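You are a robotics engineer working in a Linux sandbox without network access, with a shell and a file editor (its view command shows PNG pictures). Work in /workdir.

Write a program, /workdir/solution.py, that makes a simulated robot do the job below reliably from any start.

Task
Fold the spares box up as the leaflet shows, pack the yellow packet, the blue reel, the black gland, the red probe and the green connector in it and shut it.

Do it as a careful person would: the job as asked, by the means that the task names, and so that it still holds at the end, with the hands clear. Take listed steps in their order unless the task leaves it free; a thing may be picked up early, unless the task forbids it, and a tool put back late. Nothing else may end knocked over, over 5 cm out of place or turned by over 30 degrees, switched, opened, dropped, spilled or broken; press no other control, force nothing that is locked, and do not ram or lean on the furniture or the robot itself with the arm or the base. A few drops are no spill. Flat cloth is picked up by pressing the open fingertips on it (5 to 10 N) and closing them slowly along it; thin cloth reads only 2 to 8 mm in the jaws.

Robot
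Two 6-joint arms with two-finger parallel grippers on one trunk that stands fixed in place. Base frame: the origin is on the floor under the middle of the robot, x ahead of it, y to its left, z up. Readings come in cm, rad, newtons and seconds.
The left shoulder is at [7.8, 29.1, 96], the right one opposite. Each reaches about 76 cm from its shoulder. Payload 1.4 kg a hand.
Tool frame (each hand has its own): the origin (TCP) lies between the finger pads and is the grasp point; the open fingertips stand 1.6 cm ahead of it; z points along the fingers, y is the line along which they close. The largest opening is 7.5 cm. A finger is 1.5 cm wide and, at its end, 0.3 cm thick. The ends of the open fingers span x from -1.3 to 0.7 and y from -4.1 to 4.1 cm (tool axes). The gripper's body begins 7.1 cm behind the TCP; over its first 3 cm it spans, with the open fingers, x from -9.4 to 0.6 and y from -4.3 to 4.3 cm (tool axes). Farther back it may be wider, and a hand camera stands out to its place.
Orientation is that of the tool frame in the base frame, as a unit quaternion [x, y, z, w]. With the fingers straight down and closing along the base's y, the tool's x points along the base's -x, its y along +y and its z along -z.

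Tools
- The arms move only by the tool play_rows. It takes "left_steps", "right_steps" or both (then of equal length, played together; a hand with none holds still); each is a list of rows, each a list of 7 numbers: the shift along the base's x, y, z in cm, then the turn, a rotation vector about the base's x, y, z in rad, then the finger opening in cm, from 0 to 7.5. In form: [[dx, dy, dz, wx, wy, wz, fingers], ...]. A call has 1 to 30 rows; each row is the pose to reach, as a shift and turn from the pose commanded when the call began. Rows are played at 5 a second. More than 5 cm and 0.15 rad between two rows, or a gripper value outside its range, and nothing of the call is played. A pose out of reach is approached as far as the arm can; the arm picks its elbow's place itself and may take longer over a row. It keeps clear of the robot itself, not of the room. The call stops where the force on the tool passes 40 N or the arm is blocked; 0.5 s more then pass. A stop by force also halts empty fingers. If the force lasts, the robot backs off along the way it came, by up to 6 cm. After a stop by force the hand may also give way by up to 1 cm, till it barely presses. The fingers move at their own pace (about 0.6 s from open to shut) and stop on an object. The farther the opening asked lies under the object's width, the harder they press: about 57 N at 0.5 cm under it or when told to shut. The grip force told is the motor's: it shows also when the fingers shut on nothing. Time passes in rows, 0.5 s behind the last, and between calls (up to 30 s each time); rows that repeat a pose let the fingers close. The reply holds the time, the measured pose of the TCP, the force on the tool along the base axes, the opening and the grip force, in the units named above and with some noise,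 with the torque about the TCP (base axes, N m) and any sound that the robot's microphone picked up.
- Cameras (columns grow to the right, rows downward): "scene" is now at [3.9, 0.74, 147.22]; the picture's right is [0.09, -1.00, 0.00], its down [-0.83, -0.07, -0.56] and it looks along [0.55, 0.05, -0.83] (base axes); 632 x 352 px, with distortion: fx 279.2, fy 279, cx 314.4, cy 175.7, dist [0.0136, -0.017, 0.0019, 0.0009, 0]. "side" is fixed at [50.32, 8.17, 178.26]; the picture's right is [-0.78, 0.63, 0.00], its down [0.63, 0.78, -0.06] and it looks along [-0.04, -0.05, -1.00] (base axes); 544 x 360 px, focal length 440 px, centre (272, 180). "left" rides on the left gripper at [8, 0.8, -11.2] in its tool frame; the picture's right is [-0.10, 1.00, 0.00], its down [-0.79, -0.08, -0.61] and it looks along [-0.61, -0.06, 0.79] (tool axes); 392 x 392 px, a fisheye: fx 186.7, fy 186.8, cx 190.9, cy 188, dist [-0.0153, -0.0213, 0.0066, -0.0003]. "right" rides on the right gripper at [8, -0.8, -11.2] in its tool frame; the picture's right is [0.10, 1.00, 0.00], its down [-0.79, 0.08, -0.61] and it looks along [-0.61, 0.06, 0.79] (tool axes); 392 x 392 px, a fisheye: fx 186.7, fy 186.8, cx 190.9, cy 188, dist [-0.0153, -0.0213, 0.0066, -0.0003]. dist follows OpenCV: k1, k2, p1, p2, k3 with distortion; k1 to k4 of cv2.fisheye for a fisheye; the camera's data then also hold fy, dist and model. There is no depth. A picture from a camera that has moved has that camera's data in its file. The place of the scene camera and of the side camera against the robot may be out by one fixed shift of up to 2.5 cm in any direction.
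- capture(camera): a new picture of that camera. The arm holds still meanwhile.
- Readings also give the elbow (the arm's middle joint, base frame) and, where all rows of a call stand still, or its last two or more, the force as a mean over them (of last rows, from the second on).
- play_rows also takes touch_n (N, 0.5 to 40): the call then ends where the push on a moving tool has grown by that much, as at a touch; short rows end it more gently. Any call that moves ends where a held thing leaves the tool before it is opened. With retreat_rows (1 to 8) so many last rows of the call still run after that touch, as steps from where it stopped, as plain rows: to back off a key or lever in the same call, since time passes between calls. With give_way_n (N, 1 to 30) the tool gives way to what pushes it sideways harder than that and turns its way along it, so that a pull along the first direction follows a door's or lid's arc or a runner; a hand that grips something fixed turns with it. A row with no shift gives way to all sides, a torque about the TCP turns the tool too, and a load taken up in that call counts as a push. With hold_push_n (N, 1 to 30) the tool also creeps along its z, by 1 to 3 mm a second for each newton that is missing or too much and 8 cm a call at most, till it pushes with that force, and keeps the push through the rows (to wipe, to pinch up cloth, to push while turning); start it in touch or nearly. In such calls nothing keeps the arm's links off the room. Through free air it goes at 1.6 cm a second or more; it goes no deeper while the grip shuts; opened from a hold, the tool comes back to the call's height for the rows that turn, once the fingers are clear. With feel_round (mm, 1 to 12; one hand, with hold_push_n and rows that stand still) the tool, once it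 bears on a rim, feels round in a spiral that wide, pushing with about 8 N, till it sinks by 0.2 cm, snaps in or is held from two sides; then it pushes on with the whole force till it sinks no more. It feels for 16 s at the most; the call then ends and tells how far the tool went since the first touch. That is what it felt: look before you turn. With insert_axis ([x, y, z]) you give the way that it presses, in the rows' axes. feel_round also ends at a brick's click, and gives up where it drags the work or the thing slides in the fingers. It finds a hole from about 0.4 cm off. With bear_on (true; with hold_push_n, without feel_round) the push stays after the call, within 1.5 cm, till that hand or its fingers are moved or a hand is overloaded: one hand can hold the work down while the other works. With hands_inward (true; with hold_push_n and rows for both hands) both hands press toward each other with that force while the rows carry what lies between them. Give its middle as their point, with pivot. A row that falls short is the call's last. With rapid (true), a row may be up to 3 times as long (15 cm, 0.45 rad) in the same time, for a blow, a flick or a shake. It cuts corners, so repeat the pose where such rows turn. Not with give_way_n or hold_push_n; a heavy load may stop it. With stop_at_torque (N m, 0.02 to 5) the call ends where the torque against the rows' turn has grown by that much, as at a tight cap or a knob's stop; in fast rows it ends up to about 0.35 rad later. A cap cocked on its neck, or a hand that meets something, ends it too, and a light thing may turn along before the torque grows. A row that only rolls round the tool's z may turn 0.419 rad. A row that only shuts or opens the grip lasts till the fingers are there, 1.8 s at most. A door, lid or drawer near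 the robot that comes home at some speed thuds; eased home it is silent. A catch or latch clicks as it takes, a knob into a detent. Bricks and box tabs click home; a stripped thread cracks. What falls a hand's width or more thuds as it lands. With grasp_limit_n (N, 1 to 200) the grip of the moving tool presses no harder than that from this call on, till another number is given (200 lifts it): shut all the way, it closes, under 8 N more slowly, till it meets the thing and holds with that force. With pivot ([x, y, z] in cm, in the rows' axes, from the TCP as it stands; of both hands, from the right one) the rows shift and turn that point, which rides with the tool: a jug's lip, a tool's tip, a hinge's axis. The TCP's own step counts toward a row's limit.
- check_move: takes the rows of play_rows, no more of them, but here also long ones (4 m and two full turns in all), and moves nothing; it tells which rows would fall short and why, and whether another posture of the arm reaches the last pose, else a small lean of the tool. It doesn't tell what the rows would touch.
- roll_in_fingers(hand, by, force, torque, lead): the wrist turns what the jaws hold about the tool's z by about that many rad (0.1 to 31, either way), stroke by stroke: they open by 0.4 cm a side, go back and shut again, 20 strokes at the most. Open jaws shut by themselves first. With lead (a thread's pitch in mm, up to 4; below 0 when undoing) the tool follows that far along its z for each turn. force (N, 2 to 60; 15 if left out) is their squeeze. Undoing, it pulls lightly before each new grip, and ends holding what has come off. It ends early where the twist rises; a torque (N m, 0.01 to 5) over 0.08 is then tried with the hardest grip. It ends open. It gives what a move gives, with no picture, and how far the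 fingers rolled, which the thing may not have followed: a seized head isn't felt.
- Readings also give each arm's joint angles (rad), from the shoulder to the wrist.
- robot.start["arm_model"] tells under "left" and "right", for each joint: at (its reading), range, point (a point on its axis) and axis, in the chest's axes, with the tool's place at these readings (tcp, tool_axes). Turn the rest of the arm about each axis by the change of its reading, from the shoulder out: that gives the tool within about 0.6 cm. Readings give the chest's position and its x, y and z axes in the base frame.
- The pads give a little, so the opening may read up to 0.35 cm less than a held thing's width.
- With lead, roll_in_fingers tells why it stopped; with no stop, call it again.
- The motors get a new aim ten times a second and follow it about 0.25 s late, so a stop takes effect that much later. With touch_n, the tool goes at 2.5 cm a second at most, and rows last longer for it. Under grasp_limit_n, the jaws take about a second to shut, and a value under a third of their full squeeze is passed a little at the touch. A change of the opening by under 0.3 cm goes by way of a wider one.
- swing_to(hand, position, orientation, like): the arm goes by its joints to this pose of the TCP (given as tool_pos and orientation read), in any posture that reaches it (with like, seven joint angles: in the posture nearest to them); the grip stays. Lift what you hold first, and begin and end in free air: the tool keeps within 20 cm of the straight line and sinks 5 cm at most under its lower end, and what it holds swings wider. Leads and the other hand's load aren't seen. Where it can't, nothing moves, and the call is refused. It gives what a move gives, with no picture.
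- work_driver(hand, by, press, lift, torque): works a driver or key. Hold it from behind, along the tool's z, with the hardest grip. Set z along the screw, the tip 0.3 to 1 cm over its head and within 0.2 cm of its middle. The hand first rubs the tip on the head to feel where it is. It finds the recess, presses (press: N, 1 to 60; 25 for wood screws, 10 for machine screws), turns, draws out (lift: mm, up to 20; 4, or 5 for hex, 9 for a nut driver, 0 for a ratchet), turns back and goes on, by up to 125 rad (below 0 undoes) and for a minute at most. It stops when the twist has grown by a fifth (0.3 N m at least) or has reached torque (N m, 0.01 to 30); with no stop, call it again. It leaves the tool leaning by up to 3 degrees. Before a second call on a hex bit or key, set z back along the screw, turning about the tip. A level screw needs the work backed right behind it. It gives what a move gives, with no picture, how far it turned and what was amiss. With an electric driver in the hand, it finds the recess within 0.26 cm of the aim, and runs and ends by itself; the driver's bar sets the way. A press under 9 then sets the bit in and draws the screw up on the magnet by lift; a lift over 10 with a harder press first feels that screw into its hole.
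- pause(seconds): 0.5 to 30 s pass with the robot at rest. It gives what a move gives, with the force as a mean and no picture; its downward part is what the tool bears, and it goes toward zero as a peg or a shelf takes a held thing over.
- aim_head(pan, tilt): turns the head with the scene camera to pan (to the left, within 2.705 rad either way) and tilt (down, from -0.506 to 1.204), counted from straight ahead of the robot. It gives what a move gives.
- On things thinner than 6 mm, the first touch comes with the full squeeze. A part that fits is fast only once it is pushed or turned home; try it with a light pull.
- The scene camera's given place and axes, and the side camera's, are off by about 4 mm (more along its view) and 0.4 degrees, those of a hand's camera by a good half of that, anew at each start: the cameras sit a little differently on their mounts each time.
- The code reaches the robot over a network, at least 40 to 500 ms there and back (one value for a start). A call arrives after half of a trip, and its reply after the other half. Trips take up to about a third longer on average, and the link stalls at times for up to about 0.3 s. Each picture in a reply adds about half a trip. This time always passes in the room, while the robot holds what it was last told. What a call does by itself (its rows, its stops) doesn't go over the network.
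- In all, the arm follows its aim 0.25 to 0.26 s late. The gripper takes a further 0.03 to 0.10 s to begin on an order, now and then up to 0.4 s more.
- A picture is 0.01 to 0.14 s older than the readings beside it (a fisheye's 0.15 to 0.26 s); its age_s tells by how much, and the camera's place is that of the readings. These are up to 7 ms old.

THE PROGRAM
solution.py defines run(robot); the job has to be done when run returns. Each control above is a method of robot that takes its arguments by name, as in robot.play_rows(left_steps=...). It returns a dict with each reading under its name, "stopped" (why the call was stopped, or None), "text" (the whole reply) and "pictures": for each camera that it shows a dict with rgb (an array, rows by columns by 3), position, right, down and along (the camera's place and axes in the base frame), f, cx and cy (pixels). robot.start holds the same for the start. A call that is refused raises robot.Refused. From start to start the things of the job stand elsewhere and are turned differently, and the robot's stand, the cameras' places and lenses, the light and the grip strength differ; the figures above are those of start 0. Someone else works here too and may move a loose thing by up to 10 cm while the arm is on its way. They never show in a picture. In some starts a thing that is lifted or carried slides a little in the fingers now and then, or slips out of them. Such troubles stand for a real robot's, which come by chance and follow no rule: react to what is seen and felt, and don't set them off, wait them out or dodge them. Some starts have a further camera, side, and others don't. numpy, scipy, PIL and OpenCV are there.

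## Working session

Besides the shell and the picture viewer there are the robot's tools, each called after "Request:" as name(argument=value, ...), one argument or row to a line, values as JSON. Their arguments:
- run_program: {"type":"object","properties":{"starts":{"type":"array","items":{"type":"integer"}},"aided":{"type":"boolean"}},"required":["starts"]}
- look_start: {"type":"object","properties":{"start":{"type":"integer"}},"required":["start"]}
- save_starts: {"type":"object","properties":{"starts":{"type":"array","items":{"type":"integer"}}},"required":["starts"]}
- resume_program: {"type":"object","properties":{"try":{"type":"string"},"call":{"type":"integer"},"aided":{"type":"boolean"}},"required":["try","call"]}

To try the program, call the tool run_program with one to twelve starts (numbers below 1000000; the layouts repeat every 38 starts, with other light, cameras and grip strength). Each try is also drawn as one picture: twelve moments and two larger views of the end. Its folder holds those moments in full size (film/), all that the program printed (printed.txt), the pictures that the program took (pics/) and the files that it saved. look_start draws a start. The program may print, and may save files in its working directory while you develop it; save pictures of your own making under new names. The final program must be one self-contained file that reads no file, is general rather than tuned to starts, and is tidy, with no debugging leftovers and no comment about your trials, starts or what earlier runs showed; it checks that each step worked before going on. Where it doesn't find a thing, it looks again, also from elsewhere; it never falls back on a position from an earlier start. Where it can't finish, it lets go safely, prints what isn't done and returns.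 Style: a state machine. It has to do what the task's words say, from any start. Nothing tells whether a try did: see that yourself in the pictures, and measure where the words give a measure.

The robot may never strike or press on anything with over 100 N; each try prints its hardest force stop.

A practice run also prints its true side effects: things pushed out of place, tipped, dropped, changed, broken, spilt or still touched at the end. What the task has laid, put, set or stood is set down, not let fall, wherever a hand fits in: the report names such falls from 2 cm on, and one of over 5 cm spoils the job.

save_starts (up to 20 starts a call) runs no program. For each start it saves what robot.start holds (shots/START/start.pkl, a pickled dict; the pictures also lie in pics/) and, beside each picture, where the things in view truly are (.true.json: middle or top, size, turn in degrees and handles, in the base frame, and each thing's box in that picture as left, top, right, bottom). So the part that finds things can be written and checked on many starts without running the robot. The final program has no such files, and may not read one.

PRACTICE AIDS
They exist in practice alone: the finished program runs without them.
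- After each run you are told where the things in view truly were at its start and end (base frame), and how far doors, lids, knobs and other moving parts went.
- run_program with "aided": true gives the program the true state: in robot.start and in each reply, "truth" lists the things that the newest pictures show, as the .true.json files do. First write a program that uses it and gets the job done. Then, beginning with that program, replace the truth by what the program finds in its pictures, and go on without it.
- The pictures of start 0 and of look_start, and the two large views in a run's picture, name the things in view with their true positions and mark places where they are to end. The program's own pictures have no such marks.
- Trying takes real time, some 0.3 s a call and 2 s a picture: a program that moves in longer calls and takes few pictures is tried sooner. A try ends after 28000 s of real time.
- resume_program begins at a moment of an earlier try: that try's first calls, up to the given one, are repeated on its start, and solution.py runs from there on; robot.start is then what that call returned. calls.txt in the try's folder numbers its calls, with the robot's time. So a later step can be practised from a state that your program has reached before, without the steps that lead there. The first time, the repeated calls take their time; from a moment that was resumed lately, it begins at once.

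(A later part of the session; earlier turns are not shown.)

```bash
cd /workdir; cat q6.py; ls
```

```text
from tr import *
run=sys.argv[1]
for s in sys.argv[2:]:
    L=load(run,s); n0=[r['n'] for r in L if 'lower_lid' in r['who']][0]
    n1=[r['n'] for r in L if r['n']>n0 and 'rise' in r['who']][0]
    print('==',s); show(run,s,n0+4,n1-1)
an1.py
an10.py
an11.py
an12.py
an13.py
an14.py
an15.py
an16.py
an2.py
an3.py
an4.py
an5.py
an6.py
an7.py
an8.py
an9.py
avg.npy
build.sh
cal
e1.py
f0.txt
f1.txt
f_14.txt
f_15.txt
f_8.txt
fake.py
fing.py
mk.sh
mt.py
mv.py
ov.py
p
pics
pr.sh
pt.py
pt2.py
pv.py
q1.py
q2.py
q3.py
q4.py
q5.py
q6.py
q7.py
q8.py
q9.py
rect.py
runs
shots
sn.py
snap
solution.py
src
st.py
start0
stt.py
sub.py
t1.py
t2.py
t3.py
tools.py
top.txt
tr.py
trace.pkl
v
var0
vis.py
x1.py
```

```bash
cd /workdir && ls runs | tail -12; grep -h '  !' runs/060_*/printed.txt | grep -v heard | cut -c1-170 | sed 's/^ *! [0-9]* //' | sort | uniq -c | sort -rn | head -30; cat tr.py; sed -n 1,12p runs/060_start0/calls.txt | cut -c1-300
```

```text
059_start7
059_start8
060_start0
060_start14
060_start15
060_start2
060_start20
060_start21
060_start34
060_start5
060_start7
060_start8
      3 row 1 (row 1: meets the other arm; short by 0.4 cm and 0.017 rad)']
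      2 row 7 (row 7: meets the robot's body; short by 0.6 cm and 0.017 rad)"]
      2 row 1 (row 1: meets the other arm; short by 2.6 cm and 0.017 rad)']
      1 row 9 (row 9: meets the robot's body; short by 0.5 cm and 0.017 rad)"]
      1 row 8 (row 8: meets the robot's body; short by 1.0 cm and 0.035 rad)"]
      1 row 7 (row 7: meets the other arm; short by 0.4 cm and 0.017 rad)']
      1 row 6 (row 6: meets the robot's body; short by 0.7 cm and 0.035 rad)"]
      1 row 5 (row 5: meets the robot's body; short by 0.7 cm and 0.017 rad)"]
      1 row 3 (row 3: meets the other arm; short by 0.6 cm and 0.017 rad)']
      1 row 3 (row 3: meets the other arm; short by 0.5 cm and 0.017 rad)']
      1 row 3 (row 3: joint 4 at its end ; short by 0.9 cm and 0.0 rad)']
      1 row 28 (row 28: meets the other arm; short by 0.5 cm and 0.017 rad)']
      1 row 27 (row 27: meets the other arm; short by 0.5 cm and 0.017 rad)']
      1 row 25 (row 25: meets the other arm; short by 0.6 cm and 0.017 rad)']
      1 row 22 (row 22: meets the other arm; short by 0.3 cm and 0.0 rad)']
      1 row 2 (row 2: meets the other arm; short by 1.7 cm and 0.017 rad)']
      1 row 2 (row 2: meets the other arm; short by 0.6 cm and 0.0 rad)']
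      1 row 2 (row 2: joint 4 at its end ; short by 2.8 cm and 0.0 rad)']
      1 row 2 (row 2: joint 4 at its end ; short by 1.6 cm and 0.0 rad)']
      1 row 19 (row 19: meets the other arm; short by 2.9 cm and 0.035 rad)']
      1 row 19 (row 19: meets the other arm; short by 2.6 cm and 0.035 rad)']
      1 row 19 (row 19: meets the other arm; short by 2.5 cm and 0.035 rad)']
      1 row 19 (row 19: meets the other arm; short by 2.4 cm and 0.035 rad)']
      1 row 19 (row 19: meets the other arm; short by 2.3 cm and 0.035 rad)']
      1 row 1 (row 1: meets the robot's body; short by 1.8 cm and 0.035 rad)"]
      1 row 1 (row 1: meets the robot's body; short by 1.2 cm and 0.017 rad)"]
      1 row 1 (row 1: meets the robot's body; short by 0.8 cm and 0.0 rad)"]
      1 row 1 (row 1: meets the other arm; short by 3.8 cm and 0.017 rad)']
      1 row 1 (row 1: meets the other arm; short by 2.9 cm and 0.052 rad)']
      1 row 1 (row 1: meets the other arm; short by 2.8 cm and 0.052 rad)']
import sys,pickle; sys.path.insert(0,'/workdir/src')
from final import *
np.set_printoptions(precision=2,suppress=True,linewidth=220)
def load(run,start,name='trace'):
    out=[]
    with open(f'/workdir/runs/{run}_start{start}/{name}.pkl','rb') as f:
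        while True:
            try: out.append(pickle.load(f))
            except EOFError: return out
def show(run,start,lo,hi):
    for r in load(run,start):
        if lo<=r['n']<=hi:
            B=inverse(r['box'])
            for n,a in r['arms'].items():
                if a['goal'] is None or a['goal'][0] is None: continue
                G,gap,push,at=a['goal']; d=difference(a['read'],a['cmd'])
                print(r['n'],n[0],[w for w in r['who'] if w not in('go','g','move')][0][:9],'goal',apply(B@G,at),'is',apply(B@a['pose'],at),'rot',np.degrees(B[:3,:3]@difference(G,a['pose'])[3:]).round(0),'cmd %.1f/%.0f'%(norm(d[:3]),np.degrees(norm(d[3:]))),'gap',gap if gap is None else round(gap,1),a['gap'],a['ff'],'F',(B[:3,:3]@a['force']).round(0),(r['stop'] or '')[25:60])
if __name__=='__main__': show(sys.argv[1],*map(int,sys.argv[2:]))
def getview(d):
    p=dict(d['pic']); p['rgb']=cv2.imdecode(d['png'],1); v=View(p,None); v.arm=d['arm']; v.pose=d['pose']; v.raw=p; v.tools=d['tools']; return v
1 1.2 s aim_head
2 2.2 s play_rows
3 3.1 s swing_to
4 4.1 s play_rows
5 5.0 s swing_to
6 8.5 s play_rows
7 8.6 s capture
8 10.6 s play_rows
9 10.7 s capture
10 12.1 s play_rows
11 12.3 s capture
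12 15.3 s play_rows
```

```bash
cd /workdir && cat p/1_geo.py | sed -n 1,125p; cat fake.py
```

```text
"""Folds the spares box as its leaflet shows, packs five parts in it and shuts it.

Lengths are in cm, forces in N and angles in degrees (joints and rotation vectors in rad).
The box frame has its origin under the middle of the base, X toward the right side and Y toward the lid.
"""
import re
from collections import Counter
from contextlib import contextmanager, suppress
from dataclasses import dataclass, field, replace
from enum import Enum
from functools import cached_property, partial
from itertools import product

import cv2
import numpy as np
from scipy.spatial import cKDTree
from scipy.spatial.distance import cdist
from scipy.spatial.transform import Rotation

TABLE = 72.0
CARD = 0.28


class Stopped(Exception):
    """A move was cut short: the hands have to back off and the step be judged anew."""


class Stuck(Exception):
    """A step cannot be done."""


# ------------------------------------------------------------------ geometry

X, Y, Z = np.eye(3)


def vec(*values):
    return np.array(values, float)


def norm(v):
    return np.linalg.norm(v, axis=-1)


def unit(v):
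    return v / (norm(v)[..., None] + 1e-12)


def sind(angle):
    return np.sin(np.radians(angle))


def cosd(angle):
    return np.cos(np.radians(angle))


def bearing(v):
    return np.degrees(np.arctan2(v[1], v[0]))


def wrap(angle):
    return (angle + 180) % 360 - 180


def rotation(vector):
    return cv2.Rodrigues(np.array(vector, float))[0]


def turn(axis, angle):
    return rotation(unit(axis) * np.radians(angle))


def rotvec(R):
    return Rotation.from_matrix(R).as_rotvec()


def pose(R=None, position=(0, 0, 0)):
    T = np.eye(4)
    T[:3, 3] = position
    if R is not None:
        T[:3, :3] = R
    return T


def table_pose(x, y, yaw):
    return pose(turn(Z, yaw), (x, y, TABLE))


def inverse(T):
    return pose(T[:3, :3].T, -T[:3, :3].T @ T[:3, 3])


def apply(T, points):
    return np.asarray(points, float) @ T[:3, :3].T + T[:3, 3]


def nudge(change):
    """The pose change made of a shift and a rotation vector."""
    return pose(rotation(change[3:6]), change[:3])


def difference(A, B):
    """The shift and the rotation vector from pose A to pose B."""
    return np.r_[B[:3, 3] - A[:3, 3], rotvec(B[:3, :3] @ A[:3, :3].T)]


def blend(A, B, share):
    change = difference(A, B) * share
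    return pose(rotation(change[3:]) @ A[:3, :3], A[:3, 3] + change[:3])


def tool_axes(along, closing):
    """The orientation with the fingers pointing along one direction and closing along the other."""
    z = unit(along)
    y = unit(closing - z * (closing @ z))
    return np.array([np.cross(y, z), y, z]).T


def facing(azimuth, tilt=0, lean=0):
    """Fingers down, camera behind them as seen along the azimuth; tilt lifts them forward, lean sideways."""
    return turn(Z, azimuth) @ turn(Y, -tilt) @ turn(X, lean) @ np.diag([-1.0, 1.0, -1.0])
"offline dry run: kinematic robot, scripted box"
import sys,runpy,os; sys.path.insert(0,'/workdir/src')
import tools, devjob
from devjob import *
class Fake:
    class Refused(Exception): pass
    def __init__(s,n):
        s.start=tools.start(n); s.st={k:v for k,v in s.start.items() if k!='pictures'}; s.T=T=tools.truth(n)
        for k in TN.values(): T[k]=dict(name=k,now=0,pivot=[0,0,0],centre=[0,0,0])
        s.st['truth']=list(T.values()); s.start['truth']=s.st['truth']
    def reply(s,**k): s.st['clock']+=.4; return dict(s.st,stopped=None,text='',**k)
    def play_rows(s,**kw):
        for h in ('left','right'):
            rows=kw.get(h+'_steps')
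            if rows:
                a=np.array([[0]*7]+rows); assert len(rows)<=30 and np.linalg.norm(np.diff(a[:,:3],axis=0),axis=1).max()<5.01
                r=rows[-1]; s.st[h+'_tool_pos']=list(np.array(s.st[h+'_tool_pos'])+r[:3]); s.st[h+'_finger_gap']=max(r[6],.85)
                s.st[h+'_orientation']=list((Rotation.from_rotvec(r[3:6])*Rotation.from_quat(s.st[h+'_orientation'])).as_quat()); n=len(rows)
        s.st['clock']+=n/5+.5; return s.reply()
    def capture(s,camera): return s.reply(pictures={camera:s.start['pictures'].get(camera)})
    def pause(s,seconds): s.st['clock']+=seconds; return s.reply()
    def swing_to(s,hand,position,orientation,like=None): s.st[hand+'_tool_pos']=position; s.st[hand+'_orientation']=orientation; return s.reply()
    def aim_head(s,**k): return s.reply()
def setang(**k):
    for h,v in k.items(): f.T[TN[h]]['now']=v
def after(name,fn):
    o=getattr(Hands,name)
    def g(s,*a): r=o(s,*a); fn(s,*a); return r
    setattr(Hands,name,g)
devjob.log=lambda *a,**k:None; Rig.move=devjob._move
after('drag',lambda s,G:f.T['spares box'].update(centre=[*G[:2,3],72.1],yaw=bearing(G[:,0])))
after('pinch_up',lambda s,a,n,t:setang(**{n:t+25}))
after('push_over',lambda s,a,n,*r:setang(**{n:53 if n=='flap' else 88}))
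after('fold_ear',lambda s,a,n:setang(**{n:92}))
after('lock_front',lambda s:setattr(s.rig,'clicks',2) or setang(**{'front wall':90,'wall top':90,'inner wall':90}))
after('lift_lid',lambda s:setang(**{'back wall':18,'lid':5})); after('raise_lid',lambda s:setang(**{'back wall':35,'lid':8})); after('tuck_flap',lambda s,*a:setang(**{'back wall':90,'lid':90}))
after('pick',lambda s,a,p,r:setattr(f,'held',(p,r)))
def placed(s,a,w):
    t=f.T[f.held[0].name]; t.update(centre=list(w.point),yaw=bearing(w.pose[:,1])-90-f.held[1][0]-90*(t['size'][0]<t['size'][1])); P('    at',w.point[:2])
after('put',placed)
def cal(s,ov):
    middle=apply(s.box.pose,(0,6,0)); shift=np.clip(middle - (44, -2, TABLE), (-2, -12, 0), (4, 4, 0))
    P('table',s.front_edge,s.left_edge,s.leaflet,'stations',[sum(any(arm.margin([looking(vec(x,y*arm.side,z)+k*shift,middle,az*arm.side)])>.7 for k in (1,0)) for x,y,z,az in s.STATIONS) for arm in s.rig.arms],
      [sum(arm.margin([looking(vec(*e)*(1,arm.side,1),vec(*t,TABLE)*(1,arm.side,1),az*arm.side)])>1 for e,t,az in s.LOOKOUTS) for arm in s.rig.arms]); return True
Bench.calibrate=cal
def fb(s):
    v=View(f.start['pictures']['scene'],None); s.box=fit_box([v],Box(truebox()))[0]; d=truebox()[:3,3]-s.box.pose[:3,3]; v.pose=pose(None,d)@v.pose; s.box=Box(truebox()); _mt(s,v)
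    Q=np.array([f.T[p.name]['centre'] for p in PARTS]); s.left_edge=max(s.left_edge,31,Q[:,1].max()+3); s.rig.shelf=vec(s.front_edge+24,s.left_edge+1)
    y=s.rig.horizon[0]; far=np.where(abs(y)<22,s.leaflet,85)
    for q in Q:
        if q[0]>s.leaflet-3: far[abs(y-q[1])<10]=99
    s.rig.horizon=y,far; x,y=PLAN[...,0],PLAN[...,1]
    s.room=np.min([x-s.front_edge,s.left_edge-y,y-(s.left_edge-97),np.maximum(s.leaflet-x,abs(y)-22)],0); s.overview(); return v
_mt=Bench.map_table; Bench.map_table=lambda s,v:None; Bench.find_blank=fb; Rig.view=lambda s,a=None:None
def fp(s,parts):
    s.overview()
    for p in parts: s.places[p]=trueplace(p)
Bench.find_parts=fp; Bench.locate=lambda s,p,a:True
_go=Rig.move
def mv(s,paths,*a,**k):
    for arm,p in paths.items():
        p=[w for w in p if w.pose is not None]
        if p:
            t=arm.trim; arm.trim=np.zeros(6); m=arm.margin(p); arm.trim=t
            if m<.3: P('      margin',arm.name,'%.1f'%m,*[f.name for f in traceback.extract_stack()[-7:-1] if f.name not in ('g','go','run','working','__exit__')])
    return _go(s,paths,*a,**k)
Rig.move=mv
def look(s): s.watch(); s.box=Box(truebox(),trueangles())
Bench.look=look
for n in map(int,sys.argv[1:]):
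    P('=== start',n); f=Fake(n); D.T={x['name']:x for x in f.start['truth']}; t=time.process_time(); D.job=Job(f); D.job.run(); P('END',D.job.step.name,'%.0f s cpu %.0f'%(f.st['clock'],time.process_time()-t))
```

```bash
cd /workdir && for s in 2 5 7 14 15 21 34; do echo == $s; awk '/^lock_front/{f=1} f{print} /let go|recover/{if(f) exit}' runs/060_start$s/printed.txt | cut -c1-170 | head -14; done
```

```text
== 2
lock_front
     squeezed [ 4.6 -6.6  0.9] FW=90 WT=71 IW=110 LS=88 RS=88 LFE=95? RFE=90 @40.9,-0.3,182 t0 gap 0.84 f51 [0.1, -1.3, 2.2] [-1.1, -0.5, 22.7]
     relaxed [ 4.6 -6.6  0.7] FW=90 WT=70 IW=110 LS=88 RS=88 LFE=95? RFE=90 @40.9,-0.3,182 t0 gap 0.94 f4 [-0.3, -0.3, 0.6] [0.4, 0.5, 22.7]
   <right (-7.5, 28, 0, -10) 1.7>
   ! 312 row 25 (row 25: meets the other arm; short by 0.6 cm and 0.017 rad)']
   ! 313 row 1 (row 1: meets the other arm; short by 0.4 cm and 0.017 rad)']
     pressed [-7.1 -5.5  4.5] FW=90 WT=80 IW=101 LS=89 RS=89 LFE=90 RFE=90 @40.9,-0.2,182 t0 gap 0.95 f4 [-0.2, -0.4, 0.2] [0.0, -1.0, 10.8]
   ! 316 ['heard: click, click']
     dragged [-7.1 -5.5  4.5] FW=90 WT=81 IW=100 LS=89 RS=89 LFE=90 RFE=90 @40.9,-0.2,182 t0 gap 0.95 f4 [0.3, -2.7, 9.1] [1.0, -0.3, 11.3]
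   ! 319 row 3 (row 3: meets the other arm; short by 0.5 cm and 0.017 rad)']
     let go [ 7.6 -7.5  8.1] FW=90 WT=81 IW=98 LS=89 RS=89 LFE=90 RFE=90 @41.0,-0.2,182 t0 gap 6.50 f0 [0.8, 0.3, -1.5] [0.2, -1.9, 12.2]
== 5
== 7
== 14
lock_front
     squeezed [ 4.2 -6.1  1.5] FW=90 WT=67 IW=113 LS=89 RS=89 LFE=95? RFE=90 @41.0,-0.5,182 t0 gap 0.83 f51 [-0.5, -2.3, 2.9] [-1.4, -0.3, 22.6]
     relaxed [ 4.2 -6.2  1.4] FW=90 WT=72 IW=108 LS=88 RS=88 LFE=95? RFE=90 @41.0,-0.5,182 t0 gap 0.87 f51 [0.0, -1.7, 2.1] [-0.8, 2.0, 22.3]
   STOP 275 row 7 (left hand): the held thing left the tool; the commanded pose i [-1.6, 0.6, -1.3] [-1.1, -0.2, 0.5]
   <right (-7.5, 28, 0, -10) 1.5>
   ! 276 row 2 (row 2: meets the other arm; short by 0.6 cm and 0.0 rad)']
   ! 278 row 1 (row 1: meets the other arm; short by 3.8 cm and 0.017 rad)']
   STOP 284 row 30 (right hand): the force on the tool passed its limit at 40 N ( [0.4, -0.1, 0.4] [-0.2, -0.6, 1.2]
recover
== 15
lock_front
     squeezed [-5.2 -6.9  0.6] FW=90 WT=66 IW=114 LS=88 RS=88 LFE=90 RFE=93? @39.9,-1.3,1 t0 gap 0.85 f50 [-0.5, -0.7, 21.6] [-0.4, -1.3, -1.4]
     relaxed [-4.4 -6.8  0.8] FW=90 WT=64 IW=116 LS=88 RS=88 LFE=90 RFE=93? @40.0,-1.3,1 t0 gap 0.89 f8 [-1.4, -0.7, 21.5] [-2.2, -1.7, 0.7]
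   <left (-7.5, 33, 10, -10) 1.8>
   ! 411 row 1 (row 1: meets the other arm; short by 1.2 cm and 0.017 rad)']
   ! 413 row 1 (row 1: meets the other arm; short by 1.9 cm and 0.0 rad)']
   STOP 419 row 28 (left hand): the force on the tool passed its limit at 40 N (t [0.8, 0.2, 3.0] [-0.3, 1.0, -0.3]
recover
== 21
lock_front
     squeezed [ 5.3 -7.5  0.8] FW=90 WT=71 IW=110 LS=88 RS=88 LFE=91? RFE=90 @41.4,1.2,181 t0 gap 0.88 f51 [-0.9, 0.1, 2.6] [-0.1, -0.6, 22.0]
     relaxed [ 4.7 -7.4  0.8] FW=89 WT=67 IW=105 LS=88 RS=88 LFE=91? RFE=90 @41.4,1.2,181 t0 gap 1.42 f6 [-0.6, -0.3, -1.1] [-1.0, 0.8, 23.5]
   <right (-7.5, 28, 0, -10) 1.7>
   ! 490 row 27 (row 27: meets the other arm; short by 0.5 cm and 0.017 rad)']
   ! 491 row 1 (row 1: meets the other arm; short by 0.4 cm and 0.017 rad)']
     pressed [-7.2 -6.4  4.9] FW=90 WT=71 IW=109 LS=88 RS=88 LFE=90 RFE=90 @41.4,1.3,181 t0 gap 0.96 f8 [0.2, -0.8, -0.3] [0.0, -1.3, 14.3]
   ! 494 ['heard: click, click']
     dragged [-7.2 -6.3  4.8] FW=90 WT=80 IW=100 LS=89 RS=89 LFE=90 RFE=90 @41.4,1.3,181 t0 gap 0.96 f8 [0.3, -1.7, 12.2] [0.6, -0.1, 15.3]
   ! 497 row 3 (row 3: meets the other arm; short by 0.6 cm and 0.017 rad)']
     let go [ 7.9 -8.3  8. ] FW=90 WT=80 IW=99 LS=89 RS=89 LFE=90 RFE=90 @41.4,1.3,181 t0 gap 6.50 f0 [0.1, 0.1, -1.2] [1.1, -1.7, 13.9]
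== 34
lock_front
     squeezed [ 4.3 -7.   1.5] FW=90 WT=69 IW=111 LS=88 RS=88 LFE=91? RFE=90 @39.8,0.5,182 t0 gap 0.84 f55 [0.2, -0.1, 2.7] [-0.7, -0.1, 23.4]
     relaxed [ 4.  -7.   1.5] FW=90 WT=71 IW=109 LS=88 RS=88 LFE=91? RFE=90 @39.8,0.5,182 t0 gap 0.87 f19 [-0.7, 0.0, 1.0] [-0.5, -0.1, 23.1]
   <right (-7.5, 33, 10, -25) 1.6>
   ! 767 row 2 (row 2: meets the other arm; short by 1.7 cm and 0.017 rad)']
   ! 769 row 1 (row 1: meets the other arm; short by 2.3 cm and 0.017 rad)']
   STOP 776 row 6 (right hand): the force on the tool passed its limit at 41 N (t [-0.2, 1.4, -0.3] [0.7, 0.4, 1.8]
recover
```

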